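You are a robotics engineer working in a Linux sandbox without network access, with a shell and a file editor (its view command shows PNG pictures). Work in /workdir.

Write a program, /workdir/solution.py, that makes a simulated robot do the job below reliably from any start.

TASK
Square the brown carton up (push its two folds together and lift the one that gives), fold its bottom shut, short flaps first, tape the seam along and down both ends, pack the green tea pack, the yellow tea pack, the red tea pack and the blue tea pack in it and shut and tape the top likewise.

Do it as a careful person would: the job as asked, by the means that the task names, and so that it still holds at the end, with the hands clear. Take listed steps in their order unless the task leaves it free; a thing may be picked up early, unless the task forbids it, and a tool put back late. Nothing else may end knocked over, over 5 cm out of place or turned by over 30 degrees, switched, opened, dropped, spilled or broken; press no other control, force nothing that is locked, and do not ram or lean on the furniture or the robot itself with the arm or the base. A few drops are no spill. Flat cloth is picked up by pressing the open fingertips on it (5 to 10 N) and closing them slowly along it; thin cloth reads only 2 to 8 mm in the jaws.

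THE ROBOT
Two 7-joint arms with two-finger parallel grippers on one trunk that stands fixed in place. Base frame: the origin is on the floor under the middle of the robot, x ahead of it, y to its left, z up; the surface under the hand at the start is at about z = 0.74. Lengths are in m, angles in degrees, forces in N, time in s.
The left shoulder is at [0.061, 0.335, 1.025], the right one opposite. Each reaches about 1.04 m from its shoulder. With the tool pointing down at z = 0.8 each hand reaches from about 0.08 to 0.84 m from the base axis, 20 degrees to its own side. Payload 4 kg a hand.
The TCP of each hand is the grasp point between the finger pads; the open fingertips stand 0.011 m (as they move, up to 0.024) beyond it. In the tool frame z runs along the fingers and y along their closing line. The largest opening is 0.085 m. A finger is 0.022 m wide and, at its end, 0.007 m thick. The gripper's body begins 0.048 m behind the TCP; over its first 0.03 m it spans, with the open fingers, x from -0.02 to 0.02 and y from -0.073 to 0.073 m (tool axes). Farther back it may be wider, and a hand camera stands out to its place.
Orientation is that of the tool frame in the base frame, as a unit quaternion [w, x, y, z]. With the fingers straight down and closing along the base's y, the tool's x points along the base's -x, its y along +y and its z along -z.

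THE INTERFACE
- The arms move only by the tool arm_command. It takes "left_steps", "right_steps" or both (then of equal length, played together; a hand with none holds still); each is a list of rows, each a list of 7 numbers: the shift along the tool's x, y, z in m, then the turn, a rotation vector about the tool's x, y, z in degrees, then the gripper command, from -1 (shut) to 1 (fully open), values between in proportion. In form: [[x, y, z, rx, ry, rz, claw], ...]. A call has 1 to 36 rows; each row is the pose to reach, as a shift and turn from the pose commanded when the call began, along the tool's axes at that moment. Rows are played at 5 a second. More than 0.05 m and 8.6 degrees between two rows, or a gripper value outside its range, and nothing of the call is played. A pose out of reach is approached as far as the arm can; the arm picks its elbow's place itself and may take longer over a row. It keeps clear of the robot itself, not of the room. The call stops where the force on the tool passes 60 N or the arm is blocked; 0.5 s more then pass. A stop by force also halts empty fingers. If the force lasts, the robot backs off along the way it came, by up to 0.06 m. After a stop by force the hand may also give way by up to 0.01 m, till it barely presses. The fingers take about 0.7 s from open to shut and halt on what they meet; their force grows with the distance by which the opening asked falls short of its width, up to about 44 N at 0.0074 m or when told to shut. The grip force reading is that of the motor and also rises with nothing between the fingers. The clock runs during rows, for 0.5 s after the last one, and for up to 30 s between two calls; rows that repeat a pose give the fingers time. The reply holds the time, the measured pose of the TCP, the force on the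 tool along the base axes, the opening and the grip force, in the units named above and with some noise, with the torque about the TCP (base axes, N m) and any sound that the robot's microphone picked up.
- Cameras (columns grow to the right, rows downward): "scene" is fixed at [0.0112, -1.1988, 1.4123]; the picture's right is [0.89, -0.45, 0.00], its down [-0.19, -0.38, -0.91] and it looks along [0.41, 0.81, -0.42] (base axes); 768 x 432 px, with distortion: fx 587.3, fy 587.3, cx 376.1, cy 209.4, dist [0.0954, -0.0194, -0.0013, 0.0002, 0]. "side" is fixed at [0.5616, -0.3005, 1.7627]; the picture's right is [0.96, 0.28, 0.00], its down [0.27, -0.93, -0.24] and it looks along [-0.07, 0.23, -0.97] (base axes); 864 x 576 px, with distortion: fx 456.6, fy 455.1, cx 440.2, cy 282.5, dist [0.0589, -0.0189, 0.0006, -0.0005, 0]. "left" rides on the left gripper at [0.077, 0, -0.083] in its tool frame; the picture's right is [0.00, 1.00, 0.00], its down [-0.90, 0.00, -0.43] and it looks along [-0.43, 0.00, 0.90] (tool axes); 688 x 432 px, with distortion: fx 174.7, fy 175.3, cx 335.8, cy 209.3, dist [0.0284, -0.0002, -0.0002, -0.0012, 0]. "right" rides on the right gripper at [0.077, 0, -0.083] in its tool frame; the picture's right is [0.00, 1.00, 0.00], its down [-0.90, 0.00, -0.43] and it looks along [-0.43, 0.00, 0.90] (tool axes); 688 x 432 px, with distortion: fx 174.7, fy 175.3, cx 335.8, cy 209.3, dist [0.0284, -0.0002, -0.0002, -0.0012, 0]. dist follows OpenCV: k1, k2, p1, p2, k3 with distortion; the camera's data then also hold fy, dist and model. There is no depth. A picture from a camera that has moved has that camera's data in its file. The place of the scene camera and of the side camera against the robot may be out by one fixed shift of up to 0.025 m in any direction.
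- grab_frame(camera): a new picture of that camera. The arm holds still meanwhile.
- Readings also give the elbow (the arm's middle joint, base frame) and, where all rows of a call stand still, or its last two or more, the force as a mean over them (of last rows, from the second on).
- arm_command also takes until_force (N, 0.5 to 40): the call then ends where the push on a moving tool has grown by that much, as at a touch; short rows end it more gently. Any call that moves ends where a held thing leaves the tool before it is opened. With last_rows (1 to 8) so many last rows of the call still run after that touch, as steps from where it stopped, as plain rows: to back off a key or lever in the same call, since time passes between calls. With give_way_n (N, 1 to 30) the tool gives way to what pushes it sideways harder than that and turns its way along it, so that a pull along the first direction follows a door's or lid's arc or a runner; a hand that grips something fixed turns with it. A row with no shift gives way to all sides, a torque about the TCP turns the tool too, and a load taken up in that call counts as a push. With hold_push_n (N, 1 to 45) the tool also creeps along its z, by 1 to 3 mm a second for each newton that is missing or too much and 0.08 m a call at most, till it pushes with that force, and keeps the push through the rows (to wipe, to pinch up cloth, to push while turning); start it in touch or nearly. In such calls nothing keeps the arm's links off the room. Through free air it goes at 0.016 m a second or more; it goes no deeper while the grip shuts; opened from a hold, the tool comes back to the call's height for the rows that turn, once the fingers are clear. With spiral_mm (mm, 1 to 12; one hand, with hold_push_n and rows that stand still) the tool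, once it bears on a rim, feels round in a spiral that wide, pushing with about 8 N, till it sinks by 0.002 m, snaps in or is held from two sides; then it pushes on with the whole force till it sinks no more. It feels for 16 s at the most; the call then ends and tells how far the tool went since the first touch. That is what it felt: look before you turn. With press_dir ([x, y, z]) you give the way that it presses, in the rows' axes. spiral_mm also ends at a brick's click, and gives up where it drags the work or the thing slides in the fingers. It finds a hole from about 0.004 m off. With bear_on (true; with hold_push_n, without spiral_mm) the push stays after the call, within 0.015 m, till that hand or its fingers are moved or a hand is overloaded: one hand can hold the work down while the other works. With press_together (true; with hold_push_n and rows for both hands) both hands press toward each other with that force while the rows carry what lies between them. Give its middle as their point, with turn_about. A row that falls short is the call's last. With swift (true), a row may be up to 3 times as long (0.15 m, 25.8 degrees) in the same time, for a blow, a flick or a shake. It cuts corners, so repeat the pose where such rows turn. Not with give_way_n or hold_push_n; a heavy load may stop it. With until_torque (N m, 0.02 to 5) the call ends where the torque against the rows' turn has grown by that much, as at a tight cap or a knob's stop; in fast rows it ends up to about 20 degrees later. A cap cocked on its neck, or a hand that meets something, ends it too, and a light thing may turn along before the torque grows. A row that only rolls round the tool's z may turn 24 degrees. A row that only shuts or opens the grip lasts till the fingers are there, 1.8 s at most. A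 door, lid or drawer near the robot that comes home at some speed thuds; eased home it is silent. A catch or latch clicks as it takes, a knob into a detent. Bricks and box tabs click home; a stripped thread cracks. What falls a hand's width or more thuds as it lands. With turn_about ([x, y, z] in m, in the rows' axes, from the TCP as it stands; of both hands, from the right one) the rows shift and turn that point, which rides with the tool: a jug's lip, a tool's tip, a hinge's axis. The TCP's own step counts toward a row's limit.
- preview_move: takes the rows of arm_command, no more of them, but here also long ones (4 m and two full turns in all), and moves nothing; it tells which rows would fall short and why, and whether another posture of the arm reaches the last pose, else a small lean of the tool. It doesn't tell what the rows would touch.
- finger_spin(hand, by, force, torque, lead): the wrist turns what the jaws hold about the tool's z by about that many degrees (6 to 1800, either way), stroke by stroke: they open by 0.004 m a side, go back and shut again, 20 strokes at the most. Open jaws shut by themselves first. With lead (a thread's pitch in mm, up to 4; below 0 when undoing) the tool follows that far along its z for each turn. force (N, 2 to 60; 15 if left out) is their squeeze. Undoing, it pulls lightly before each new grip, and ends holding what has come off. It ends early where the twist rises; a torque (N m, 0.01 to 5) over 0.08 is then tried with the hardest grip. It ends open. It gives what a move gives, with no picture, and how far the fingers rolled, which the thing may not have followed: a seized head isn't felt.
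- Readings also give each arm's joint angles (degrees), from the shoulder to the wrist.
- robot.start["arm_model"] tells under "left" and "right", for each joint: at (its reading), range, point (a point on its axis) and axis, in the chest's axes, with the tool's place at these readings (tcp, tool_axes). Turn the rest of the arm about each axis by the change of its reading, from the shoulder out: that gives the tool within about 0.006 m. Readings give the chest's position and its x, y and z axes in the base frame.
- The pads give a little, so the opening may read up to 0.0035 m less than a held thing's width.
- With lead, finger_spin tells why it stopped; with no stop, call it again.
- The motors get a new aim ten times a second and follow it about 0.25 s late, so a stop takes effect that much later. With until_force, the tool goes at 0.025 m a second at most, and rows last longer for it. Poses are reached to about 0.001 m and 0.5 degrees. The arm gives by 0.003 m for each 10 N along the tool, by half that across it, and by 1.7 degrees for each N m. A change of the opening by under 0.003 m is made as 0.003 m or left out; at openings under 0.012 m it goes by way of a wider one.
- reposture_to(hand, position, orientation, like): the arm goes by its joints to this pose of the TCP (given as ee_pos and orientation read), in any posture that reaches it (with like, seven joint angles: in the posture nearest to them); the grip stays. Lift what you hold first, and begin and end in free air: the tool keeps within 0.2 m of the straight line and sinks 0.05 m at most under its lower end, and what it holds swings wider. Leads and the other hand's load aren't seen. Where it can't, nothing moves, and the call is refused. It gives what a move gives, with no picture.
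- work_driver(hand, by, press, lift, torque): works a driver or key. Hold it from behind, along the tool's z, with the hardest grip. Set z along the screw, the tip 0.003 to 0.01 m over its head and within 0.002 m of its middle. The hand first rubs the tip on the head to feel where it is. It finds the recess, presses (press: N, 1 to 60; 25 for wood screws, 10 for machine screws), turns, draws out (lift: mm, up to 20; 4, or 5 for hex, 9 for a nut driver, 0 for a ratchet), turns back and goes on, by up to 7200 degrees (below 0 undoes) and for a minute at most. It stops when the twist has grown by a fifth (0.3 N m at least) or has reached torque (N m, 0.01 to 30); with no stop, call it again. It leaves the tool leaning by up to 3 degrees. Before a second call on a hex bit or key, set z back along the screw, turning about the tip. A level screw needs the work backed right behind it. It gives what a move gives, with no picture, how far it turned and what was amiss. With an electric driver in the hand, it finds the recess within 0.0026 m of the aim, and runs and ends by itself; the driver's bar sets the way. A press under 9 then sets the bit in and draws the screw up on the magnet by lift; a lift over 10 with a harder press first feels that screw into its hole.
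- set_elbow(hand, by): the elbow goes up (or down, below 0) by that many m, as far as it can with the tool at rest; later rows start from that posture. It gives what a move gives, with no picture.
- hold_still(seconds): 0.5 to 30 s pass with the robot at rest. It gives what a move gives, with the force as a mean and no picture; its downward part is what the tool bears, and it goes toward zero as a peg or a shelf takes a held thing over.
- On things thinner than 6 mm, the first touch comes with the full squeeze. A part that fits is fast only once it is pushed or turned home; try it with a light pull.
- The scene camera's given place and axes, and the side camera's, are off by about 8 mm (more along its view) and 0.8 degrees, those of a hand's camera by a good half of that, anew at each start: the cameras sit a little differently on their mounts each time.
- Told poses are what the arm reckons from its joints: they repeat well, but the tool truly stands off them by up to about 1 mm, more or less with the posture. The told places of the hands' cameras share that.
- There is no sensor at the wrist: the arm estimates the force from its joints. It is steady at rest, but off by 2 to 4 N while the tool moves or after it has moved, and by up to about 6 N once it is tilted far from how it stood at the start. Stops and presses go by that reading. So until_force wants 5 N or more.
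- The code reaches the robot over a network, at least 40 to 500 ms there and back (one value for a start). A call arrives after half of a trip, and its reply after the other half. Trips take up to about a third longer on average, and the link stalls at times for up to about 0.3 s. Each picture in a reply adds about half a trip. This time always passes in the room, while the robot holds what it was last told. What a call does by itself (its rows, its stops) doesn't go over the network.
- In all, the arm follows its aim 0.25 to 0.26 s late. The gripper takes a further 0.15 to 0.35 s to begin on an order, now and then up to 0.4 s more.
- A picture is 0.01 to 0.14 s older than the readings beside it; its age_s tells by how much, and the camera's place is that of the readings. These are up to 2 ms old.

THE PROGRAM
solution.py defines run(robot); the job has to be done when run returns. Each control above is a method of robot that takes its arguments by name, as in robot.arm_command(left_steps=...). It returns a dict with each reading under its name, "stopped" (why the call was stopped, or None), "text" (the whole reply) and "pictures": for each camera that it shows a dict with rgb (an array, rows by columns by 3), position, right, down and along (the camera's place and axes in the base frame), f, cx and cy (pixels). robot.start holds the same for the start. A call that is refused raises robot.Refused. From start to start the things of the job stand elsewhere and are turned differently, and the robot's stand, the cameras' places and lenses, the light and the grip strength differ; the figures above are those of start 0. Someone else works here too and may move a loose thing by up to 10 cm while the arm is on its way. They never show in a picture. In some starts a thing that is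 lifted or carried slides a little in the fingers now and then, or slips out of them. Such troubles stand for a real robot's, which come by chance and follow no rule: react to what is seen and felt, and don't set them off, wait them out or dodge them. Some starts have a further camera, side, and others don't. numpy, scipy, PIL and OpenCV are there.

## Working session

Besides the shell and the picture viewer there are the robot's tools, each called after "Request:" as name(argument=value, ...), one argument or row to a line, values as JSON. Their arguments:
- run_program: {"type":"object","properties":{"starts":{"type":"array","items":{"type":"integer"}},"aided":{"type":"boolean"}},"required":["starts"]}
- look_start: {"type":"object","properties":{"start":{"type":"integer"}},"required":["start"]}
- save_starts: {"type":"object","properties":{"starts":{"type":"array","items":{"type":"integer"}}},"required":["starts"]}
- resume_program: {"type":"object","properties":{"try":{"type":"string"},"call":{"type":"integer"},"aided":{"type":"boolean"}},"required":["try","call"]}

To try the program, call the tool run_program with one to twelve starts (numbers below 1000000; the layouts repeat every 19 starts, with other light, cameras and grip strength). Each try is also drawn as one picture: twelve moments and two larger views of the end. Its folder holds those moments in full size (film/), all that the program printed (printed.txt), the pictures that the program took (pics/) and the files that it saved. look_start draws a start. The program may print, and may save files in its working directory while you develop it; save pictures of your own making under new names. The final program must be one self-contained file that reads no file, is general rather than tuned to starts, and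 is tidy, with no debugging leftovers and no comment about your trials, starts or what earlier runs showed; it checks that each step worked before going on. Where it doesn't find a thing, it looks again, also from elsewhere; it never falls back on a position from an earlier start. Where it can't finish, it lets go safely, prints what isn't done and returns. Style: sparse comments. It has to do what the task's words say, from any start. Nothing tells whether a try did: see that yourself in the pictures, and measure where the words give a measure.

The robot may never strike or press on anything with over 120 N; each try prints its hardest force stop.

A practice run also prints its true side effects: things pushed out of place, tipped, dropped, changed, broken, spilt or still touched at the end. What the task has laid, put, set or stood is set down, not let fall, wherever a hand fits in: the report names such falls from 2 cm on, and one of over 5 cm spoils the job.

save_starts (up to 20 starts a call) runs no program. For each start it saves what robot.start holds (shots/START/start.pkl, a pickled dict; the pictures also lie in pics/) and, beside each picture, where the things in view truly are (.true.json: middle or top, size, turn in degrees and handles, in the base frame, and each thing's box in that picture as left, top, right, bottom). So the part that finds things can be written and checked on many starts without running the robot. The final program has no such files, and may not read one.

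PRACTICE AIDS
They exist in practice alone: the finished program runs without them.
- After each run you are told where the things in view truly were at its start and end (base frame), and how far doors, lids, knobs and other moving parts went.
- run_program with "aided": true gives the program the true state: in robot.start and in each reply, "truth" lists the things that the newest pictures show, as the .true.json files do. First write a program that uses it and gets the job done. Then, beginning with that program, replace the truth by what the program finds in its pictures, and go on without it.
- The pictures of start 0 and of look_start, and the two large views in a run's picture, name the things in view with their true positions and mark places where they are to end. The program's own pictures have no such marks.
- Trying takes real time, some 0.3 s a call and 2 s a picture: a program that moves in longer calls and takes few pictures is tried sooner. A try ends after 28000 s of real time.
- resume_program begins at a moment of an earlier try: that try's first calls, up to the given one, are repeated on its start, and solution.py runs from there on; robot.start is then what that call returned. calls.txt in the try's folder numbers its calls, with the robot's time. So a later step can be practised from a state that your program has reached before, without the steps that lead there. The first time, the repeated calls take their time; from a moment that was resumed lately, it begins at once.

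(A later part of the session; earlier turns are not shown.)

```bash
cd /workdir && ./sm 67; cat src/packer.py
```

```text
runs/067_start101 surv lay_ open squa roll fold leng tape cros roll roll stow stow stow stow stow stow stow stow stow stow stow stow stow stow stow stow stow stow stow stow stow stow | repost 6 cpu 132
   min score box 0.20 pack 0.46 gun 0.42 heldgun 0.42 heldpack 0.41 stowed 0.14 sweep 0.30 ################
   19 ~ room 0.27 end 0.29 foot 0.70 packs 0.047 gun [ 0.472 -0.519] 25 g 0.39,0.12 y 0.51,0.09 r 0.29,0.18 b 0.54,0.21
   144 ~ held gun True 0.48 [-3.5  0.8 -2.2] [ -0.1 -10.3   0.8]
   187 ~ BUMP ('gun', 0.492, -0.506, 0.769, 27)
   188 ~ BUMP ('gun', 0.494, -0.512, 0.769, 28)
   201 ~ BUMP drop at 5 of 7
   202 202 [434] stow:15 R:F0,1,0 g65.3 s0 >heard: thud
   202 !! stow the green tea pack slipped out of the fingers
   218 ~ FOUND green [ 0.465 -0.164  0.782] [1. 0. 0.] in err 1.7mm -0.0
   232 ~ BUMP drop at 4 of 8
   233 !! stow the yellow tea pack slipped out of the fingers
   249 ~ FOUND yellow [ 0.456 -0.209  0.85 ] [1.   0.01 0.07] in err 1.2mm 0.8
   325 ~ BUMP drop at 17 of 19
   326 !! stow the red tea pack slipped out of the fingers
   342 ~ FOUND red [ 0.393 -0.178  0.787] [0.07 0.02 1.  ] in err 0.9mm -0.6
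   363 ~ FOUND red [ 0.387 -0.168  0.788] [0.17 0.22 0.96] in err 9.6mm 9.7
   368 !! stow the red tea pack is not where it was
   384 ~ FOUND red [ 0.395 -0.172  0.787] [0.08 0.01 1.  ] in err 1.4mm -1.2
   405 ~ FOUND red [ 0.388 -0.164  0.791] [0.21 0.22 0.95] in err 11.1mm 11.8
   410 !! stow the red tea pack is not where it was
   426 ~ FOUND red [ 0.396 -0.17   0.787] [0.09 0.01 1.  ] in err 0.9mm -0.7
   447 ~ FOUND red [ 0.397 -0.164  0.787] [0. 0. 1.] in err 1.3mm 0.0
   468 ~ FOUND red [ 0.4   -0.15   0.787] [0. 0. 1.] in err 1.1mm 0.0
   473 END ['packing the red tea pack', 'packing the blue tea pack', 'folding its top', 'taping its top']
runs/067_start108 surv lay_ open squa roll fold leng tape cros roll roll stow stow stow stow stow stow stow stow stow stow stow stow stow stow stow | repost 9 cpu 103
   min score box 0.15 pack 0.43 gun 0.44 heldgun 0.42 heldpack 0.69 stowed 0.29 sweep 0.33 ################
   18 ~ room 0.27 end 0.29 foot 0.69 packs 0.056 gun [ 0.527 -0.475] 4 g 0.39,0.10 y 0.28,0.19 r 0.48,0.21 b 0.38,0.21
   27 ~ BUMP ('pack', 0.365, 0.098, 0.78, -146)
   30 ~ MOVED green [0.392 0.096 0.78 ] [0.363 0.099 0.78 ] err 1.9mm 0.0
   199 ~ BUMP drop at 3 of 6
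   200 !! stow the green tea pack slipped out of the fingers
   216 ~ FOUND green [ 0.488 -0.146  0.782] [1. 0. 0.] in err 21.2mm -0.0
   228 ~ BUMP drop at 4 of 10
   229 !! stow the yellow tea pack slipped out of the fingers
   260 ~ FOUND yellow [0.422 0.053 0.78 ] [0. 0. 1.]  err 0.6mm 0.0
   313 ~ BUMP drop at 2 of 4
   314 314 [614] stow:15 R:F0,0,0 g66.4 s0 >heard: thud
   314 !! stow the red tea pack slipped out of the fingers
   330 ~ FOUND red [ 0.393 -0.152  0.782] [1. 0. 0.] in err 0.8mm -0.0
   351 ~ FOUND red [ 0.4   -0.13   0.782] [1. 0. 0.] in err 1.2mm -0.0
   365 ~ BUMP drop at 16 of 19
   366 366 [713] stow:15 R:F-3,0,-2 g66.4 s0 >heard: thud
   366 !! stow the blue tea pack slipped out of the fingers
   382 ~ FOUND blue [ 0.395 -0.238  0.782] [1. 0. 0.] in err 1.6mm -0.0
   382 STOP last
runs/067_start110 surv clea clea clea clea lay_ open squa roll fold leng tape cros roll roll stow stow stow stow stow stow stow stow stow stow stow stow stow stow stow stow stow stow stow stow stow stow stow | repost 7 cpu 157
   min score box 0.16 pack 0.34 gun 0.46 heldgun 0.44 heldpack 0.71 stowed 0.19 sweep 0.16 ################
   17 ~ room 0.21 end 0.14 foot 0.62 packs -0.075 gun [ 0.417 -0.647] 4 g 0.32,-0.06 y 0.48,0.01 r 0.45,-0.07 b 0.49,0.11
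   31 31 [59] bring:15 L:e-10,-36,0 F1,2,1 g66.4 s0 >heard: thud >stopped in row 1 (left hand): the held thing left the tool; the commanded pose is now the measured one
   32 !! clear_way the green tea pack slipped out of the fingers
   48 ~ FOUND green [ 0.33  -0.094  0.78 ] [0. 0. 1.]  err 1.2mm 0.0
   263 ~ BUMP drop at 8 of 10
   264 !! stow the green tea pack slipped out of the fingers
   303 ~ FOUND green [ 0.484 -0.363  0.785] [0.07 0.01 1.  ] in err 1.7mm -0.2
   325 ~ FOUND green [ 0.48  -0.379  0.787] [0. 0. 1.] in err 1.1mm 0.0
   346 ~ FOUND green [ 0.48  -0.374  0.787] [0. 0. 1.] in err 0.5mm 0.0
   358 ~ BUMP drop at 8 of 10
   359 !! stow the yellow tea pack slipped out of the fingers
   375 ~ FOUND yellow [ 0.477 -0.275  0.782] [1. 0. 0.] in err 0.8mm -0.0
   398 ~ FOUND yellow [ 0.497 -0.279  0.782] [1. 0. 0.] in err 0.6mm -0.0
   430 ~ BUMP drop at 9 of 12
   431 !! stow the red tea pack slipped out of the fingers
   447 ~ FOUND red [ 0.435 -0.261  0.787] [0. 0. 1.] in err 0.4mm 0.0
   459 ~ BUMP drop at 9 of 14
   460 !! stow the blue tea pack slipped out of the fingers
   476 ~ FOUND blue [ 0.513 -0.297  0.852] [0.17 0.97 0.19] in err 13.4mm -11.1
   481 !! stow the blue tea pack is not where it was
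   497 ~ FOUND blue [ 0.511 -0.3    0.855] [0.29 0.95 0.14] in err 14.2mm -8.3
   502 !! stow the blue tea pack is not where it was
   541 ~ FOUND blue [ 0.52  -0.296  0.78 ] [0.21 0.98 0.  ] in err 25.8mm -0.1
   541 STOP last
runs/067_start16 surv lay_ open squa roll fold leng tape cros roll roll stow stow stow stow stow stow stow stow stow stow stow stow stow stow stow stow stow stow | repost 13 cpu 124
   min score box 0.17 pack 0.44 gun 0.46 heldgun 0.44 heldpack 0.37 stowed 0.31 sweep 0.32 ################
   19 ~ room 0.22 end 0.24 foot 0.64 packs -0.029 gun [ 0.431 -0.523] 9 g 0.25,0.16 y 0.56,0.13 r 0.25,0.01 b 0.38,0.08
   144 ~ held gun True 0.51 [-5.6  2.8 -3.6] [ -0.1 -15.6  -0. ]
   187 ~ BUMP ('gun', 0.453, -0.515, 0.769, 8)
   200 ~ BUMP drop at 8 of 10
   201 !! stow the green tea pack slipped out of the fingers
   217 ~ FOUND green [ 0.439 -0.265  0.784] [0.07 0.03 1.  ] in err 2.1mm 0.7
   238 ~ FOUND green [ 0.454 -0.279  0.787] [0. 0. 1.] in err 0.5mm 0.0
   274 ~ BUMP drop at 3 of 10
   275 275 [561] stow:15 R:F0,0,0 g65.2 s0 >heard: thud
   275 !! stow the yellow tea pack slipped out of the fingers
   306 ~ FOUND yellow [ 0.522 -0.091  0.775] [1. 0. 0.]  err 1.9mm -0.0
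   344 ~ box 0.23 0.439 -0.235 y-101.4 w90.0 f[0 0 0 0]  err -1.2 3.2 y-1.1 w-0.1
   367 !! stow the red tea pack slipped out of the fingers
   399 ~ FOUND red [0.248 0.006 0.78 ] [0. 0. 1.]  err 0.3mm 0.0
   414 ~ BUMP drop at 9 of 11
   415 !! stow the red tea pack slipped out of the fingers
   431 ~ FOUND red [ 0.411 -0.175  0.787] [0. 0. 1.] in err 0.7mm 0.0
   445 ~ BUMP drop at 14 of 22
   446 !! stow the blue tea pack slipped out of the fingers
   462 ~ FOUND blue [ 0.385 -0.247  0.786] [0.02 0.04 1.  ] in err 2.3mm -1.3
   462 STOP last


SLOTS = ((-1, 1), (1, 1), (-1, -1), (1, -1))
CARRY = TABLE + 0.28


def pack_grip(back, closing):
    """A tool pose in the pack's frame, with the hand toward `back` and the fingers closing along an axis."""
    depth = (vec(*PACK) / 2 / (np.abs(back) + 1e-9)).min() - 0.006
    return pose(depth * back, aim(-back, np.cross(back, closing)))


def pack_grips(T):
    """Grips from above on a pack with that pose."""
    for closing in (X, -X, Y, -Y, Z, -Z):
        if abs(T[2, :3] @ closing) < 0.5:
            top = unit(T[2, :3] - closing * (T[2, :3] @ closing))
            for lean, askew in itertools.product(range(-45, 46, 15), (0, 12, -12)):
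                yield pack_grip(turn(closing, lean) @ top, closing) @ pose(rot=turn(X, askew))


def squared(grip):
    """The grip once the pack has turned to lie flat on the pads."""
    closing = np.round(grip[:3, 1])
    return pose(grip[:3, 3], aim(np.cross(grip[:3, 0], closing), grip[:3, 0]))


def rest_for(grip):
    """How a pack in that grip is best set down: upright if the hand can lean so far."""
    back = -grip[:3, 2] * (1, 1, 1.1)
    k = np.abs(back).argmax()
    return aim(np.sign(back[k]) * np.eye(3)[k], np.round(grip[:3, 1])).T


def width(grip):
    return PACK[np.abs(grip[:3, 1]).argmax()]


def corner(T):
    return tuple(np.sign(T[:2, 3]))


class Packer(Bench):
    """The steps with the tea packs. The poses of those that are stowed are kept in the carton's frame."""

    grip = sighting = None

    def inside(self, T):
        return self.box.sealed and (np.abs((inv(self.box.middle()) @ T)[:2, 3]) < HALF).all()

    def look_inside(self):
        self.park(L)
        views = []
        for end, row in ((-1, 1), (1, 1), (1, -1), (-1, -1)):
            over = self.box.middle() @ pose((0.06 * end, 0.035 * row + 0.05, 0), leaning(Y, 15))
            self.arms.begin({R: [raised(over, TABLE + 0.22)]}, {R: OPEN})
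            views += self.eyes.look(R)
        return views

    def seek_pack(self, colour):
        """Looks from several sides for a pack that is gone, on the table and in the carton."""
        def on_table(shift):
            views = self.look_around(shift=shift)
            self.match_box(views)
            self.follow_things(views)
            return views, sweep_pack(views, colour, RESTS, self.things())

        def in_carton():
            views = self.look_inside()
            self.match_box(views)
            return views, sweep_inside(views, colour, self.box, self.things())

        looks = [functools.partial(on_table, shift) for shift in (0, 0.08)]
        if self.box.sealed and not self.box.lying:
            looks.insert(0 if self.inside(self.arms.at(R)) else 1, in_carton)
        found = []
        for look in looks:
            views, first = look()
            T, score = first if first[1] < 0.05 else or_tilted(views, colour, first, self.things())
            if score > PACK_SEEN and self.inside(T) == (look == in_carton) and self.room.inland(*T[:2, 3]) > -0.01:
                found.append((T, score))
                if score > 1.5 * PACK_SEEN:
                    break
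        if not found:
            raise Trouble(f"the {colour} tea pack is not to be seen")
        self.packs[colour] = best_of(found)[0]

    def find_pack(self, h, colour):
        views, others, before = self.eyes.look(h), self.things(colour), self.packs.pop(colour)
        T, score = fit_pack(views, colour, before, 0.015, 15, others)
        if score < 1.3 * PACK_SEEN or off(before, T) > (0.03 if score > 2 * PACK_SEEN else 0.012):
            raise Trouble(f"the {colour} tea pack is not where it was")
        self.sighting = views[0], T
        return T

    @contextlib.contextmanager
    def carrying(self, h, colour, options, costs=None):
        """Takes the pack by the easiest of some pairs of grip and goal; at a trouble it is put back."""
        arms = self.arms
        ends = [(self.packs[colour] @ grip, goal @ squared(grip)) for grip, goal in options]
        ways = [[A, arms.above(h, A, CARRY), arms.above(h, B, CARRY), B] for A, B in ends]
        best = self.easiest(h, ways, costs)
        grip, goal = options[best]
        self.park(L if h == R else R)
        self.hover({h: ways[best]}, {h: min(OPEN, width(grip) + 0.015)})
        self.descend(h, ways[best][0] @ pose(-0.06 * Z), colour)
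        F = self.find_pack(h, colour)
        self.descend(h, F @ grip @ pose(-0.03 * Z), colour)
        self.descend(h, F @ grip, colour, gently=True)
        self.clasp(h, width(grip))
        if not self.holds(h):
            raise Trouble(f"the fingers missed the {colour} tea pack")
        self.grip = squared(grip)
        try:
            yield goal
        except Trouble:
            if self.holds(h):
                arms.move({h: arms.above(h, arms.aim[h], CARRY)})
                arms.begin({h: [arms.above(h, F @ self.grip, CARRY), F @ self.grip]})
                self.set_down(h, colour, F)
                self.packs[colour] = F
            raise

    def clasp(self, h, size):
        """Grips no harder than needed, since a pack is easily crushed. The jaws make no small steps."""
        for short in (0.0035, 0.005, 0.0065):
            self.arms.grip({h: size + 0.002})
            self.arms.grip({h: size - short})
            if self.arms.squeeze(h) > 7:
                break

    def holds(self, h):
        return self.arms.squeeze(h) > 2 or self.arms.gap(h) > self.arms.opening[h] + 0.0016

    def check_hold(self, h, colour):
        if not self.holds(h):
            raise Trouble(f"the {colour} tea pack slipped out of the fingers")

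    def measure_pack(self, h, colour):
        """Looks how far the pack has slid in the fingers since they took it."""
        views, tool = self.eyes.look(h), self.arms.at(h)
        self.check_hold(h, colour)
        T, _ = track_pack(colour, *self.sighting, views[0], tool @ inv(self.grip), tool)
        if off(self.grip, inv(T) @ tool) > 0.006:
            self.grip = inv(T) @ tool
        return views

    def set_down(self, h, colour, goal):
        arms, T = self.arms, goal @ self.grip
        arms.move({h: [arms.above(h, T, arms.aim[h][2, 3]), shifted(T, 0.014 * Z)]}, 0.12)
        self.check_hold(h, colour)
        arms.move({h: shifted(T, -0.003 * Z)}, 0.015, until_force=6)
        arms.grip({h: arms.gap(h) + 0.013})
        arms.move({h: T @ pose(-0.045 * Z)}, 0.08)

    def free_spot(self, colour, least):
        """A place that both hands reach, with room around it and its y over `least`."""
        shoulder, others = self.room.shoulder, self.things(colour) + self.room.leaflet()

        def merit(p):
            room = clearance(np.array([(*p, TABLE + z, 0) for z in (0.005, 0.05)]), others)
            return (3 * min(room, self.room.inland(*p) + 0.02, 0.085) - max(0, math.dist(p, shoulder[:2]) - 0.64)
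                    - 0.02 * math.dist(p, (0.42, self.box.y)))
        return max(itertools.product(np.arange(0.3, 0.66, 0.015), np.arange(least, 0.3, 0.015)), key=merit)

    def bring(self, h, colour, least=-0.18):
        """Sets the pack down in a free spot, upright if it can."""
        def cost(grip):
            T = F @ grip
            return (self.lack(T, colour, width(grip) + 0.015) + 5 * (1 + T[2, 2]) + 6 * abs(T[2, 1])
                    + 6 * (abs(rest_for(grip)[2, 2]) < 0.5) + 10 * (width(grip) > 0.075))

        arms, F = self.arms, self.packs[colour]
        spot, grips = self.free_spot(colour, max(least, self.box.y + 0.15)), list(pack_grips(F))
        grip = grips[self.easiest(h, [[F @ grip] for grip in grips], [cost(grip) for grip in grips])]
        goals = [resting(*spot, yaw, rest_for(grip)) for yaw in (0, 180, 45, -135, -45, 135, 90, -90)]
        costs = [self.lack(G @ squared(grip), colour) + 3 * (not self.top_grips(G, colour)) for G in goals]
        height = TABLE + 0.2 if F[1, 3] > self.box.y + 0.15 else CARRY
        with self.carrying(h, colour, [(grip, G) for G in goals], costs) as goal:
            arms.move({h: arms.above(h, arms.aim[h], height)})
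            arms.begin({h: [arms.above(h, goal @ self.grip, height), goal @ self.grip]})
            self.measure_pack(h, colour)
            self.set_down(h, colour, goal)
        self.packs[colour] = goal
        self.rise(h)

    def top_grips(self, T, colour):
        """The grips by which a pack that stands so can go into the carton."""
        grips = [pack_grip(np.sign(T[2, 2]) * Z, closing) for closing in (X, -X) if abs(T[2, 2]) > 0.98]
        return [grip for grip in grips if self.lack(T @ grip, colour) < 5]

    def free_slots(self):
        return [slot for slot in SLOTS if slot not in map(corner, self.stowed.values())]

    def release_pose(self):
        """Where the hand lets go of the next pack, tilted so that it clears the end flap."""
        end, row = self.free_slots()[0]
        taken = max((row * T[1, 3] + extent(T)[1] for T in self.stowed.values() if end * T[0, 3] > 0), default=-1)
        spot = 0.0425 * end, row * np.clip((taken + WIDE / 2) / 2, 0.0315, 0.04), PACK[2] / 2 + 0.005 + 2 * CARD - LID
        return self.box.middle() @ pose(spot, turn(Y, -9 * end)) @ pack_grip(Z, -row * X)

    def drag(self, colour, goal):
        """Slides the pack with two fingertips on its top, while the left hand holds the carton by a flap."""
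        def cost(T):
            return self.lack(T, colour, 0.03) + 1000 * max(0, 0.01 - clearance(hand_balls(T, 0.03), left_hand))

        arms, F = self.arms, self.packs.pop(colour)
        pinches = [self.box.middle() @ flap_frame(0, -28) @ pose(0.066 * Z, aim(-Z, side)) for side in (Y, -Y)]
        pinches = [[T @ pose(-0.05 * Z), T] for T in pinches]
        pinch = pinches[self.easiest(L, pinches)]
        left_hand = [(block(0.09, 0.1, 0.3), pinch[1] @ pose(-0.18 * Z))]
        top = F[:3, 3] + extent(F)[2] * Z
        touches = [tool_at(top + aside * way, leaning(way, lean), (-0.011 * bool(lean), 0, tip(0.03)))
                   for way in (turn(Z, yaw) @ X for yaw in range(0, 360, 15))
                   for lean in (0, 10, 20) for aside in (0, 0.012, -0.012)]
        ways = [[T, goal @ inv(F) @ T] for T in touches]
        way = ways[self.easiest(R, ways, [cost(A) + 0.4 * cost(B) for A, B in ways])]
        self.hover({L: pinch, R: way}, {L: OPEN, R: 0.03})
        arms.move({L: pinch}, 0.1)
        arms.grip({L: 0})
        self.descend(R, shifted(way[0], 0.008 * Z), colour)
        arms.move({R: [shifted(T, -0.003 * Z) for T in way] + [shifted(way[1], 0.01 * Z)]}, 0.03, 20)
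        arms.grip({L: OPEN})
        arms.move({L: pinch[0]}, 0.1)
        self.rise()

    def settle(self, colour):
        """Counts a pack in the carton as stowed, or else moves it so that the others and the flaps have room."""
        T = inv(self.box.middle()) @ self.packs[colour]
        low = T[2, 3] + extent(T)[2] < HINGE[0] - CARD / 2
        flat = np.abs(T[2, :3]).max() > 0.98
        aside = corner(T) in self.free_slots() and (np.abs(T[:2, 3]) - extent(T)[:2] > (0, -0.011)).all()
        if low and (aside or len(self.stowed) == len(COLOURS) - 1):
            self.stowed[colour] = T
            del self.packs[colour]
        elif low and flat:
            slot = max(self.free_slots(), key=lambda s: s @ T[:2, 3])
            rot = turn(Z, -wrap(bearing(T[:, np.abs(T[2, :3]).argmin()]), 90)) @ T[:3, :3]
            spot = slot * np.minimum(HALF - CARD - extent(rot)[:2], (0.052, 0.036))
            self.drag(colour, self.box.middle() @ pose((*spot, T[2, 3]), rot))
        else:
            self.bring(R, colour)

    def stow(self):
        arms = self.arms
        colour = next(c for c in COLOURS if c not in self.stowed)
        if colour not in self.packs:
            return self.seek_pack(colour)
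        F = self.packs[colour]
        if self.inside(F):
            return self.settle(colour)
        if math.dist(F[:2, 3], self.room.shoulder[:2]) > 0.68:
            return self.bring(L, colour)
        if not self.top_grips(F, colour):
            return self.bring(R, colour)
        with self.carrying(R, colour, [(grip, self.release_pose() @ inv(grip)) for grip in self.top_grips(F, colour)]):
            before, grip = self.box.middle(), self.grip
            arms.move({R: arms.above(R, arms.aim[R], CARRY)})
            arms.begin({R: [raised(self.release_pose(), CARRY), self.release_pose()]})
            views = self.measure_pack(R, colour)
            if off(grip, self.grip) > 0.025:
                raise Trouble(f"the {colour} tea pack slid in the fingers")
            if not self.match_box(views, held=pack_solids(None, arms.at(R) @ inv(self.grip))):
                raise Trouble("the carton was not where it had been left")
            if off(before, self.box.middle()) < 0.008:
                self.box = placed(self.box, blend(before, self.box.middle(), 0.5) @ inv(self.box.middle()))
            goal = self.release_pose() @ inv(grip)
            self.set_down(R, colour, goal)
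        self.rise(R)
        goal = resting(*goal[:2, 3], self.box.yaw, floor=TABLE + 2 * CARD)
        off_the_wall = shifted(goal, -0.014 * self.free_slots()[0][1] * self.box.middle()[:3, 1])
        views, guesses = self.eyes.look(R), ((goal, 0.011, 10), (off_the_wall, 0.025, 25))
        T, score = best_of(fit_pack(views, colour, *guess, self.things()) for guess in guesses)
        if score < 1.3 * PACK_SEEN or apart(T, goal)[0] > 0.015:
            raise Trouble(f"the {colour} tea pack is not in its place in the carton")
        self.packs[colour] = T
        self.settle(colour)
```

```bash
cd /workdir && cat src/job.py; ls; cat mk
```

```text
class Job(Folder, Taper, Packer):
    def survey(self):
        views = self.look_around(OUTLOOKS, -0.04 * self.tries)
        self.eyes.calibrate(views)
        self.box, score = sweep_box(views, self.earlier, 0.28, 45)
        missing = ["the carton"] * bool(score < BOX_SEEN)
        for colour in COLOURS:
            self.packs[colour], score = sweep_pack(views, colour, RESTS[:1])
            missing += [f"the {colour} tea pack"] * bool(score < PACK_SEEN)
        gun, score = sweep_gun(views, GUN_RESTS[:1])
        missing += ["the tape gun"] * bool(score < GUN_SEEN)
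        if missing:
            raise Trouble("not to be seen: " + ", ".join(missing))
        self.gun, self.earlier = gun, self.box
        self.room = Room(views, self.packs.values(), gun, self.arms.chain[R].points[1])

    def in_the_way(self):
        rooms = self.room_to_open(**self.flat_place()) if self.box.wall < 6 else {}
        return [c for c in COLOURS
                if c not in self.packs or self.packs[c][1, 3] < self.room.packs + 0.025 or rooms.get(c, 1) < 0.003]

    def clear_way(self):
        colour = self.in_the_way()[0]
        if colour not in self.packs:
            return self.seek_pack(colour)
        beside = self.flat_place()["y"] + 0.275 if self.box.wall < 6 else -1
        self.bring(L, colour, max(self.room.packs + 0.06, beside))

    def next_step(self):
        box, room = self.box, self.room
        if room is None:
            return self.survey
        if (box.lying or not box.sealed) and self.in_the_way():
            return self.clear_way
        if self.gun is None:
            return self.seek_gun
        if self.gun_astray():
            return self.right_gun
        if box.lying:
            if box.wall < 20 and not self.laid_out():
                return self.lay_out
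            return self.open_up if box.wall < 6 else self.square_up if box.wall < 80 else self.roll
        if box.taped and box.sealed:
            return None
        if min(box.flaps[2:]) > 20 and not box.taped:
            return self.tape if box.near(room.tape_place(), 0.02, 4) else self.turn_lengthwise
        if not box.near(room.work_place(), 0.12, 25):
            return self.turn_crosswise
        if box.taped:
            return self.roll
        return self.stow if self.packing() else self.fold

    def let_go(self):
        """Opens what is shut and draws both hands back and up."""
        arms = self.arms
        with contextlib.suppress(Trouble):
            arms.grip({h: min(OPEN, max(arms.opening[h], arms.gap(h) + 0.02)) for h in (L, R)})
            arms.move({h: T @ pose(-0.05 * Z * (T[2, 3] < self.high() - 0.01)) for h, T in arms.aim.items()}, 0.08)
        with contextlib.suppress(Trouble):
            self.rise()

    def undone(self):
        box = self.box
        folded = min(box.flaps[2:]) > 20
        done = {"squaring the carton": box.wall > 80, "folding its bottom": box.sealed or folded,
                "taping its bottom": box.sealed or box.taped}
        done |= {f"packing the {colour} tea pack": colour in self.stowed for colour in COLOURS}
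        done |= {"folding its top": box.sealed and folded, "taping its top": box.sealed and box.taped}
        return [name for name in done if not done[name]]

    def attempt(self, step):
        try:
            step()
        except (Trouble, ValueError) as trouble:
            print(f"{step.__name__}: {trouble}")
            self.let_go()

    def work(self):
        counts = collections.Counter()
        while step := self.next_step():
            stage = step, len(self.undone())
            self.tries = counts[stage]
            if self.tries >= (14 if step in (self.stow, self.clear_way) else 5):
                break
            counts[stage] += 1
            self.attempt(step)


@np.errstate(divide="ignore", invalid="ignore")
def run(robot):
    job = Job(robot)
    job.work()
    job.let_go()
    print("Not done: " + ", ".join(job.undone()) if job.undone() else "The carton is packed and taped.")
__pycache__
dev
ed.py
exp
last
lg
lib.py
log.txt
mk
mont.py
nt
old_src
pics
py
runs
shots
sm
solution.py
src
start0
summ.py
tmp
#!/usr/bin/env python3
"""./mk [last=N] [until=expr] [troubles=N] [run=44_start9 call=N] [probe=file]   or   ./mk final"""
import sys,glob,base64,pickle,py_compile,os
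os.chdir('/workdir')
parts='base kin arms box cam shapes fit eyes room see bench folder taper packer job'.split()
src=''.join(open(f'src/{p}.py').read() for p in parts)
if sys.argv[1:]!=['final']:
    dev={k:(v if k in('run','until','probe') else eval(v)) for k,v in (a.split('=',1) for a in sys.argv[1:])}
    if 'run' in dev:
        d=glob.glob(f"runs/0*{dev['run']}")[0]
        dev['state']=base64.b64encode(open(f"{d}/state{dev['call']:03d}.pkl",'rb').read()).decode(); print('resume',d,'call',dev['call'])
    if dev.get('probe'): src+=open(f"dev/{dev['probe']}.py").read()
    src+=open('dev/wrap.py').read()+f'\nDEV = {dev!r}\n'
open('solution.py','w').write(src); py_compile.compile('solution.py',doraise=True)
```

```bash
cd /workdir && ./lg 67_start110 18 34 200; echo; ./lg 67_start16 352 368 200; echo; ./lg 66_start110 18 36 200
```

```text
21 park:2 R:F-1,2,1 g85.3 | 0.394 -0.335 y-54.7 w2.0 f[0 -0 0 0]
22 carrying:9 L:F2,1,1 g85.3 
23 descend:3 L:F1,0,1 g85.3 
~ pack green 0.34 err 1.9mm 0.0
26 descend:3 L:F2,0,1 g85.3 
27 descend:4 L:F2,0,3 g85.3 
28 clasp:3 L:F2,0,3 g72.4 s0 
29 clasp:4 L:F1,0,3 g68.8 s8 
30 bring:14 L:e0,-1,2 F2,1,1 g69.2 s0 
31 bring:15 L:e-10,-36,0 F1,2,1 g66.4 s0 >heard: thud >stop1l left-tool
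32 bring:15 L:F1,-1,0 g66.4 s0 R:F0,1,0 g85.3 s0 
!! clear_way the green tea pack slipped out of the fingers

354 park:2 L:F-1,1,0 g82.8 | 0.434 -0.238 y-99.9 w90.1 f[-9 -1 1 0]
355 carrying:9 R:F0,0,0 g85.1 
356 descend:3 R:F1,0,2 g85.1 
~ pack red 0.58 err 0.6mm 0.0
359 descend:3 R:F1,0,0 g85.1 
360 descend:4 R:F1,1,1 g85.1 | 0.434 -0.238 y-99.9 w90.1 f[-9 0 1 0]
361 clasp:3 R:F1,1,1 g72.4 s0 
362 clasp:4 R:F1,1,1 g69.2 s5 
363 clasp:3 R:F1,1,1 g72.0 s0 
364 clasp:4 R:F1,0,3 g68.8 s9 
365 stow:14 R:e0,-1,-74 F1,1,-1 g64.8 s0 | 0.434 -0.238 y-99.9 w90.1 f[-9 -1 1 0] >stop4r left-tool
366 stow:14 L:F-1,1,-1 g82.8 s0 R:F1,0,0 g64.8 s0 
367 stow:15 R:F1,1,0 g64.8 s0 
!! stow the red tea pack slipped out of the fingers

21 park:2 R:F0,0,0 g85.3
22 carrying:9 L:F4,1,1 g85.3
23 descend:3 L:F2,1,0 g85.3
~ pack green 0.53 
26 descend:3 L:F1,1,1 g85.3
27 descend:4 L:F1,0,1 g85.3
28 carrying:14 L:F1,1,2 g69.2 s8
29 carrying:16 L:F1,0,3 g66.8 s15
30 bring:14 L:F0,-1,-1 g66.8
31 bring:15 L:F2,0,0 g66.8
~ held pack green 0.66 [0. 0. 0.] [0. 0. 0.]
34 set_down:2 L:F0,-1,2 g66.8
35 set_down:4 L:e0,-1,4 F0,0,2 g66.8 >stop6l touch
36 set_down:5 L:F0,0,2 g80.0 s0
```

```bash
cd /workdir && grep -l "left the tool\|left-tool" runs/*/printed.txt runs/*/log.txt 2>/dev/null | head -50; ls runs/067_start16; cat lg; cat dev/wrap.py
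```

```text
runs/041_start18/log.txt
runs/043_start14/log.txt
runs/043_start18/log.txt
runs/043_start9/log.txt
runs/044_start16/log.txt
runs/046_start14/log.txt
runs/046_start16/log.txt
runs/046_start9/log.txt
runs/047_start12/log.txt
runs/047_start13/log.txt
runs/047_start14/log.txt
runs/047_start15/log.txt
runs/047_start2/log.txt
runs/047_start4/log.txt
runs/048_start20/log.txt
runs/048_start22/log.txt
runs/048_start24/log.txt
runs/048_start25/log.txt
runs/048_start26/log.txt
runs/048_start27/log.txt
runs/048_start33/log.txt
runs/053_start10/log.txt
runs/053_start11/log.txt
runs/053_start17/log.txt
runs/053_start19/log.txt
runs/053_start35/log.txt
runs/053_start37/log.txt
runs/053_start45/log.txt
runs/055_start37/log.txt
runs/056_start37/log.txt
runs/057_start37/log.txt
runs/058_start37/log.txt
runs/059_start37/log.txt
runs/061_start48/log.txt
runs/061_start49/log.txt
runs/061_start55/log.txt
runs/061_start60/log.txt
runs/061_start73/log.txt
runs/062_start46/log.txt
runs/062_start48/log.txt
runs/062_start49/log.txt
runs/062_start55/log.txt
runs/062_start60/log.txt
runs/062_start62/log.txt
runs/062_start73/log.txt
runs/064_start46/log.txt
runs/065_start100/log.txt
runs/065_start101/log.txt
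runs/065_start102/log.txt
runs/065_start103/log.txt
calls.txt
film
film.png
log.txt
pics
printed.txt
solution.py
state000.pkl
state022.pkl
state030.pkl
state040.pkl
state053.pkl
state063.pkl
state080.pkl
state091.pkl
state156.pkl
state165.pkl
state178.pkl
state188.pkl
state206.pkl
state219.pkl
state227.pkl
state240.pkl
state260.pkl
state280.pkl
state309.pkl
state329.pkl
state353.pkl
state372.pkl
state402.pkl
state420.pkl
state433.pkl
state451.pkl
state464.pkl
v005.pkl
v006.pkl
v009.pkl
v010.pkl
v013.pkl
v014.pkl
v017.pkl
v018.pkl
v021.pkl
v022.pkl
v025.pkl
v026.pkl
v033.pkl
v034.pkl
v043.pkl
v044.pkl
v056.pkl
v057.pkl
v066.pkl
v067.pkl
v085.pkl
v086.pkl
v095.pkl
v096.pkl
v104.pkl
v110.pkl
v113.pkl
v120.pkl
v134.pkl
v143.pkl
v146.pkl
v154.pkl
v155.pkl
v159.pkl
v160.pkl
v171.pkl
v172.pkl
v181.pkl
v182.pkl
v193.pkl
v203.pkl
v210.pkl
v213.pkl
v216.pkl
v219.pkl
v231.pkl
v234.pkl
v237.pkl
v240.pkl
v247.pkl
v255.pkl
v267.pkl
v277.pkl
v284.pkl
v287.pkl
v290.pkl
v293.pkl
v296.pkl
v297.pkl
v302.pkl
v303.pkl
v308.pkl
v309.pkl
v316.pkl
v324.pkl
v336.pkl
v346.pkl
v353.pkl
v358.pkl
v369.pkl
v376.pkl
v379.pkl
v382.pkl
v385.pkl
v389.pkl
v390.pkl
v395.pkl
v396.pkl
v401.pkl
v402.pkl
v407.pkl
v417.pkl
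v424.pkl
v427.pkl
v430.pkl
v433.pkl
v438.pkl
v448.pkl
v455.pkl
v458.pkl
v461.pkl
v464.pkl
#!/usr/bin/env python3
"""./lg 46_start9 from_call to_call [width]"""
import sys,glob,re
d=glob.glob(f'/workdir/runs/0*{sys.argv[1]}')[0]; a,b=int(sys.argv[2]),int(sys.argv[3]); W=int((sys.argv[4:] or [165])[0]); call=0; last=''
for l in open(d+'/log.txt').read().split('\n'):
    if l[:1].isdigit(): call=int(l.split()[0])
    if a<=call<=min(b,a+90):
        m=re.search(r' \| [^>]*',l)
        if m:
            t=m.group().strip()
            if t==last: l=l.replace(m.group(),' ')
            last=t
        l=re.sub(r' w(89|90)\.\d f\[90 90 90 90\]','',l).replace('; the commanded pose is now the measured one','')
        l=re.sub(r'stopped in row (\d+) \((.)\w+ hand\): ',r'stop\1\2 ',l); l=re.sub(r'the force on the tool changed.*?(>|$)',r'touch\1',l); l=re.sub(r'the held thing left.*?(>|$)',r'left-tool\1',l)
        print(re.sub(r' \[\d+\]','',l,count=1)[:W])


# ---------------- development wrapper ----------------
import pickle, base64, builtins, traceback, time, sys
_log = open('log.txt', 'w', buffering=1)
def log(*a, **k):
    builtins.print(*a, **k, file=_log)
np.set_printoptions(precision=4, suppress=True, linewidth=170)

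def true_box(truth, guess):
    t = {x["name"]: x for x in truth}
    walls = [x["now"] if "back" not in k else 180 - x["now"] for k, x in t.items() if k.endswith("wall")]
    if not walls:
        return None
    th = walls[0]
    u, n = vec(cosd(th), sind(th), 0), vec(sind(th), -cosd(th), 0)
    mid = {"front": -0.07 * u - Y * CARD / 2, "back": 0.07 * u + Y * CARD / 2, "left": -0.1 * X - n * CARD / 2, "right": 0.1 * X + n * CARD / 2}
    A, B, ang = [], [], {}
    for k, x in t.items():
        w = k.split()
        if k == "brown carton":
            A.append(mid["front"]); B.append(x["centre"])
        elif k.endswith("wall"):
            A.append(mid[w[2]]); B.append(x["centre"])
        elif k.endswith("flap"):
            A.append(mid[w[2]] + Z * HINGE[w[2] not in (L, R)] * (-1 if w[3] == "top" else 1)); B.append(x["pivot"]); ang[w[2], w[3]] = x["now"]
    A, B = np.array(A), np.array(B)
    if len(A) < 4:
        return None
    rot = Rot.align_vectors(B - B.mean(0), A - A.mean(0))[0].as_matrix()
    T = pose(B.mean(0) - rot @ A.mean(0), rot)
    names = [(s, "top") for s in ("left", "right", "back", "front")] if guess.sealed else [(s, "bottom") for s in ("left", "right", "front", "back")]
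    b = guess.but(x=T[0, 3], y=T[1, 3], yaw=guess.yaw + wrap(bearing(T[:3, 0]) - guess.yaw), wall=180 - th if guess.sealed else th, flaps=tuple(ang.get(k, f) for k, f in zip(names, guess.flaps)))
    b.off = apart(b.frame(), T @ pose(rot=turn(X, 180 * guess.sealed)))
    b.other = [v for k, v in ang.items() if k not in names]
    return b

def say_box(b):
    if b is None:
        return "-"
    s = "%.3f %.3f y%.1f w%.1f f[%s]" % (b.x, b.y, b.yaw, b.wall, " ".join("%.0f" % f for f in b.flaps))
    if hasattr(b, "off"):
        if b.off[0] > 0.002 or b.off[1] > 1.5:
            s += " off %.0fmm %.0fd" % (1000 * b.off[0], b.off[1])
        if any(abs(v - 90 * b.sealed) > 4 for v in b.other):
            s += " other %s" % np.round(b.other)
    return s

class Spy:
    def __init__(self, robot, calls):
        self.robot, self.calls, self.start, self.Refused = robot, calls, dict(robot.start), robot.Refused
        self.truth, self.job, self.known, self.dropped = [], None, set(), set()
    def __getattr__(self, name):
        def call(**k):
            job = self.job
            if DEV.get("drop") and "right_steps" in k and [sys._getframe(i).f_code.co_name for i in (2, 3)] == ["begin", "stow"] and job.holds(R) and len(job.stowed) not in self.dropped:
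                self.dropped.add(len(job.stowed))
                rows = k["right_steps"][:31]
                first = int(np.random.default_rng(self.calls + DEV["drop"]).uniform(DEV.get("from", 0.45), 1) * len(rows)) - 1
                k["right_steps"] = rows[:first] + [r[:6] + [1.0] for r in rows[first:] + rows[-1:] * 2] + rows[-1:] * 3
                log("~ BUMP drop at", first, "of", len(rows))
            if DEV.get("gundrop") and "right_steps" in k and sys._getframe(2).f_code.co_name == "tape" and job.arms.gap(R) > 0.015 and job.arms.opening[R] == 0 and job.arms.at(R)[2, 3] < 0.79:
                rows = k["right_steps"][:26]
                first = int(DEV["gundrop"].pop(0) * len(rows)) - 1
                k["right_steps"] = rows[:first] + [rows[first][:6] + [0.6]] * 7 + [rows[first]] * 3 + rows[first:]
                log("~ BUMP gun drop at", first, "of", len(rows))
            try:
                r = getattr(self.robot, name)(**k)
            except self.Refused as e:
                log("REFUSED", name, str(e)[:200], np.round(k.get("like", 0)), [np.degrees(self.job.arms.joints(h)).round() for h in (L, R)])
                raise
            self.calls += 1
            if self.calls > DEV.get("stop", 9999):
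                raise SystemError("stop")
            arms = self.job.arms
            f, where = sys._getframe(1), ""
            while f and not where:
                if f.f_locals.get("self") is self.job and f.f_code.co_name not in ("hover", "rise", "move", "stroke"):
                    where = "%s:%d" % (f.f_code.co_name, f.f_lineno - f.f_code.co_firstlineno)
                f = f.f_back
            if name == "grab_frame":
                self.truth = self.truth + (r.get("truth") or [])
                p = dict(r["pictures"][k["camera"]], truth=r.get("truth"), cam=k["camera"], step=self.step,
                         joints={h: arms.joints(h) for h in (L, R)}, hands={h: arms.at(h) for h in (L, R)}, gaps={h: arms.gap(h) for h in (L, R)},
                         guess=self.job.box and dataclasses.asdict(self.job.box), gun=self.job.gun, mount=self.job.eyes.mount.get(k["camera"]))
                pickle.dump(p, open("v%03d.pkl" % self.calls, "wb"))
                return r
            self.truth = []
            if name == "hold_still" and k["seconds"] < 1 and "heard" not in r["text"]:
                return r
            s = "%d [%.0f] %s" % (self.calls, r["clock"], where + ("" if name == "arm_command" else " " + name))
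            for h in (L, R):
                if h + "_steps" in k or k.get("hand") == h or name == "hold_still":
                    e = ""
                    if h + "_steps" in k:
                        e = 1000 * (np.array(r[h + "_ee_pos"]) - carry(arms.aim[h], k[h + "_steps"][-1][:3]))
                        e = "e%d,%d,%d " % tuple(e.round()) if np.abs(e).max() > 1.5 else ""
                    s += " %s:%sF%d,%d,%d g%.1f" % (h[0].upper(), e, *np.round(r[h + "_wrist_force"]), 1000 * r[h + "_finger_gap"])
                    s += " s%d" % r[h + "_grasp_force"] if sys._getframe(2).f_code.co_name == "grip" or where.startswith(("stow", "bring", "set_down")) else ""
                    m = arms.chain[h].margin(np.radians(r[h + "_joint angles"]))
                    s += " m%d" % m if m < 6 else ""
                    s += " %s->%s" % (np.degrees(arms.joints(h)).astype(int), np.array(r[h + "_joint angles"]).astype(int)) if name == "reposture_to" else ""
            if r.get("truth") and self.job.box:
                s += " | " + say_box(true_box(r["truth"], self.job.box))
            for l in r["text"].split("\n"):
                if not l.startswith(("left_", "right_", "chest", "clock", "stops so")) and "allow a turn" not in l and l.strip():
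                    s += " >" + l[:260]
            log(s)
            now = {(t["name"][-4:].strip(), *np.round(t["centre"], 3).tolist(), round(t["yaw"])) for t in r.get("truth") or [] if t["name"].endswith(("pack", "gun", "leaflet")) and abs(t["centre"][2] - 0.787) > 0.002}
            for n in now:
                meant = {"pack": ("stow", "clear_way", "probe"), "gun": ("tape", "probe", "right_gun")}.get(n[0], ()) + ("survey",)
                known = [k for k in self.known if k[0] == n[0]]
                if self.step.split()[1] not in meant and known and not any(math.dist(n[1:4], k[1:4]) < 0.004 for k in known):
                    log("~ BUMP", n)
            self.known |= now
            return r
        return call

def true_gun(truth):
    for t in truth:
        if t["name"].endswith("tape gun"):
            return level(*t["centre"][:2], 0.769, t["yaw"]) @ pose((0.141, -0.05, 0))

def true_packs(truth):
    return list({tuple(t["centre"]): t for t in truth if t["name"].endswith("tea pack")}.values())

def pack_err(T):
    t = min(true_packs(SPY[0].truth), key=lambda q: math.dist(q["centre"], T[:3, 3]), default=None)
    return "" if t is None else "err %.1fmm %.1f" % (1000 * math.dist(t["centre"], T[:3, 3]), math.degrees(math.acos(min(1, abs(T[2, 2])))) - abs(wrap(t.get("tilt", 0), 180)))

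class Aided(Job):
    def attempt(self, step):
        spy = self.arms.robot
        pickle.dump(freeze(self), open("state%03d.pkl" % spy.calls, "wb"))
        spy.step = "%d %s" % (spy.steps, step.__name__)
        if spy.steps > DEV.get("last", 999) or DEV.get("until") and eval(DEV["until"], dict(job=self, box=self.box, step=step.__name__)):
            raise SystemError("last")
        spy.steps += 1
        log("==", spy.step, "call", spy.calls, "cpu %.0f" % time.process_time())
        def noted():
            try:
                step()
            except Trouble as t:
                log("!!", step.__name__, t)
                spy.troubles += 1
                if spy.troubles > DEV.get("troubles", 99):
                    raise SystemError("troubles")
                raise
        noted.__name__ = step.__name__
        Job.attempt(self, noted)
        if step == self.survey and self.room:
            log("~ room %.2f end %.2f foot %.2f packs %.3f" % (self.room.front[0, 3], self.room.end[1, 3], self.room.foot[0, 3], self.room.packs), "gun", self.gun is not None and (self.gun @ GUN_MIDDLE)[:2, 3].round(3), self.gun is not None and round(bearing(self.gun[:, 0])),
                *["%s %.2f,%.2f" % (c[0], *p[:2, 3]) for c, p in self.packs.items()])
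    def match_box(self, *a, **k):
        r = Job.match_box(self, *a, **k)
        note_box((self.box, LAST[0]))
        return r
    def seek_gun(self):
        Job.seek_gun(self)
        log("~ FOUND gun", (self.gun @ GUN_MIDDLE)[:3, 3].round(3), self.gun[2, :3].round(2), round(bearing(self.gun[:, 0])))
    def measure_gun(self):
        r = Job.measure_gun(self)
        log("~ held gun", r, "%.2f" % LAST[0], (1000 * (self.gun_grip - GUN_GRIP)[:3, 3]).round(1), np.degrees(rotvec((self.gun_grip @ inv(GUN_GRIP))[:3, :3])).round(1))
        return r
    def measure_pack(self, h, colour):
        grip = self.grip
        views = Job.measure_pack(self, h, colour)
        r = self.grip
        log("~ held pack", colour, "%.2f" % LAST[0], (1000 * (r - grip)[:3, 3]).round(1), np.degrees(rotvec((r @ inv(grip))[:3, :3])).round(1))
        return views
    def find_gun(self):
        Job.find_gun(self)
        t = true_gun(SPY[0].truth)
        log("~ gun %.2f" % LAST[0], "" if t is None else "err %.1fmm %.1f" % tuple(np.multiply(apart(t @ GUN_MIDDLE, self.gun @ GUN_MIDDLE), (1000, 1))))
    def find_pack(self, h, colour):
        T = Job.find_pack(self, h, colour)
        log("~ pack", colour, "%.2f" % LAST[0], pack_err(T))
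        return T
    def seek_pack(self, colour):
        Job.seek_pack(self, colour)
        T = self.packs[colour]
        log("~ FOUND", colour, T[:3, 3].round(3), np.abs(T[2, :3]).round(2), "in" * bool(self.inside(T)), pack_err(T))
    def settle(self, colour):
        T = inv(self.box.middle()) @ self.packs[colour]
        log("~ stowed %.2f" % LAST[0], (1000 * T[:3, 3]).round(), (1000 * extent(T)).round(), pack_err(self.packs[colour]).replace("err", "e"))
        Job.settle(self, colour)
    def follow_things(self, views):
        packs, gun = dict(self.packs), self.gun
        Job.follow_things(self, views)
        for c, p in packs.items():
            if self.packs[c] is not p:
                log("~ MOVED", c, p[:3, 3].round(3), self.packs[c][:3, 3].round(3), pack_err(self.packs[c]))
        if gun is not self.gun:
            log("~ MOVED gun", (gun @ GUN_MIDDLE)[:2, 3], (self.gun @ GUN_MIDDLE)[:2, 3])
    def easiest(self, h, ways, costs=None):
        i = Job.easiest(self, h, ways, costs)
        if costs and len(ways) > 1 and costs[i] > 0.5:
            log("~ easiest", h, i, "of", len(ways), "cost %.1f least %.1f" % (costs[i], min(costs)))
        return i

LAST, SPY = [0], [None]
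def _realign(self, hands, plain=Arms.realign):
    before, first = dict(self.aim), {h: self.at(h) for h in hands}
    plain(self, hands)
    for h in hands:
        if before[h] is not self.aim[h]:
            log("~ MOVED aim", h, "%.1fmm %.1f then %.1fmm %.1f" % (*np.multiply(apart(before[h], first[h]), (1000, 1)), *np.multiply(apart(before[h], self.aim[h]), (1000, 1))))
Arms.realign = _realign
def spied(name, after):
    plain = globals()[name]
    def f(*a, **k):
        r = plain(*a, **k)
        after(r, *a)
        return r
    globals()[name] = f
def note_box(r):
    b, t = r[0], true_box(SPY[0].truth, r[0])
    E = None if t is None else inv(t.middle()) @ b.middle()
    log("~ box %.2f" % r[1], say_box(b), "LS"[b.sealed] if b.lying else "", "" if t is None else "err %.1f %.1f y%.1f w%.1f" % (*1000 * E[:2, 3], bearing(E[:, 0]), b.wall - t.wall))
spied("search", lambda r, *a: LAST.__setitem__(0, r[1]))
spied("fit_held_gun", lambda r, *a: LAST.__setitem__(0, r[1]))
spied("track_pack", lambda r, *a: LAST.__setitem__(0, r[1]))
spied("tape_shown", lambda r, *a: log("~ tape", "".join(".#"[x] for x in r)))
spied("sweep_pack", lambda r, v, c, *a: log("~ sweep", c, "%.2f" % r[1]))
spied("sweep_inside", lambda r, v, c, *a: log("~ inside", c, "%.2f" % r[1]))
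spied("or_tilted", lambda r, v, c, *a: log("~ tilted", c, "%.2f" % r[1]))
spied("sweep_gun", lambda r, *a: log("~ sweep gun %.2f" % r[1]))

def plain(v):
    if dataclasses.is_dataclass(v) or isinstance(v, Room):
        return {"class": type(v).__name__, "vars": plain(vars(v))}
    return {k: plain(x) for k, x in v.items()} if isinstance(v, dict) else v
def alive(v):
    if isinstance(v, dict) and v.get("class") == "Pack":
        return resting(v["vars"]["x"], v["vars"]["y"], v["vars"]["yaw"])
    if isinstance(v, dict) and "class" in v:
        o = object.__new__(globals()[v["class"]]); vars(o).update(alive(v["vars"]))
        return o
    return {k: alive(x) for k, x in v.items()} if isinstance(v, dict) else v
def freeze(job):
    spy = job.arms.robot
    return dict(d=plain({k: v for k, v in vars(job).items() if k not in ("arms", "eyes", "sighting")}), aim=job.arms.aim, opening=job.arms.opening,
                mount=job.eyes.mount, model=spy.start["arm_model"], calls=spy.calls, steps=spy.steps)

@np.errstate(divide="ignore", invalid="ignore")
def run(robot):
    state = pickle.loads(base64.b64decode(DEV["state"])) if DEV.get("state") else None
    spy = SPY[0] = Spy(robot, state["calls"] if state else 0)
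    spy.steps, spy.troubles, spy.step = state["steps"] if state else 0, 0, "99 probe"
    if state:
        spy.start["arm_model"] = state["model"]
    job = spy.job = Aided(spy)
    if state:
        vars(job).update(alive(state["d"]))
        job.eyes.mount, job.arms.aim, job.arms.opening = state["mount"], state["aim"], state["opening"]
        if DEV.get("at"):
            spy.calls, job.arms.aim = DEV["at"], {h: job.arms.at(h) for h in (L, R)}
        elif max(off(job.arms.at(h), T) for h, T in state["aim"].items()) > 0.02:
            return log("DIVERGED")
    try:
        if DEV.get("probe"):
            job.tries = 0
            probe(job)
        else:
            job.work()
            job.let_go()
        log("END", job.undone())
    except SystemError as e:
        log("STOP", e)
    except Exception:
        log("CRASH", traceback.format_exc()[-700:])
```

```bash
cd /workdir && for d in runs/04[4-9]* runs/05* runs/06*; do n=$(grep -c "~ pack " $d/log.txt 2>/dev/null); s=$(grep -E "(stow|bring|set_down|carrying).*left the tool" $d/log.txt 2>/dev/null| wc -l); if [ "$s" != "0" ]; then echo "$d picks $n slips $s"; fi; done; cat runs/04[4-9]*/log.txt runs/05*/log.txt runs/06[0-6]*/log.txt | grep -c "~ pack "
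```

```text
runs/046_start16 picks 6 slips 1
runs/047_start13 picks 6 slips 1
runs/047_start15 picks 7 slips 1
runs/047_start4 picks 6 slips 1
runs/048_start24 picks 9 slips 3
runs/048_start27 picks 6 slips 1
runs/053_start10 picks 8 slips 1
runs/053_start19 picks 5 slips 1
runs/062_start55 picks 5 slips 1
runs/065_start101 picks 6 slips 1
runs/066_start110 picks 15 slips 3
runs/067_start110 picks 8 slips 1
runs/067_start16 picks 8 slips 1
279
```

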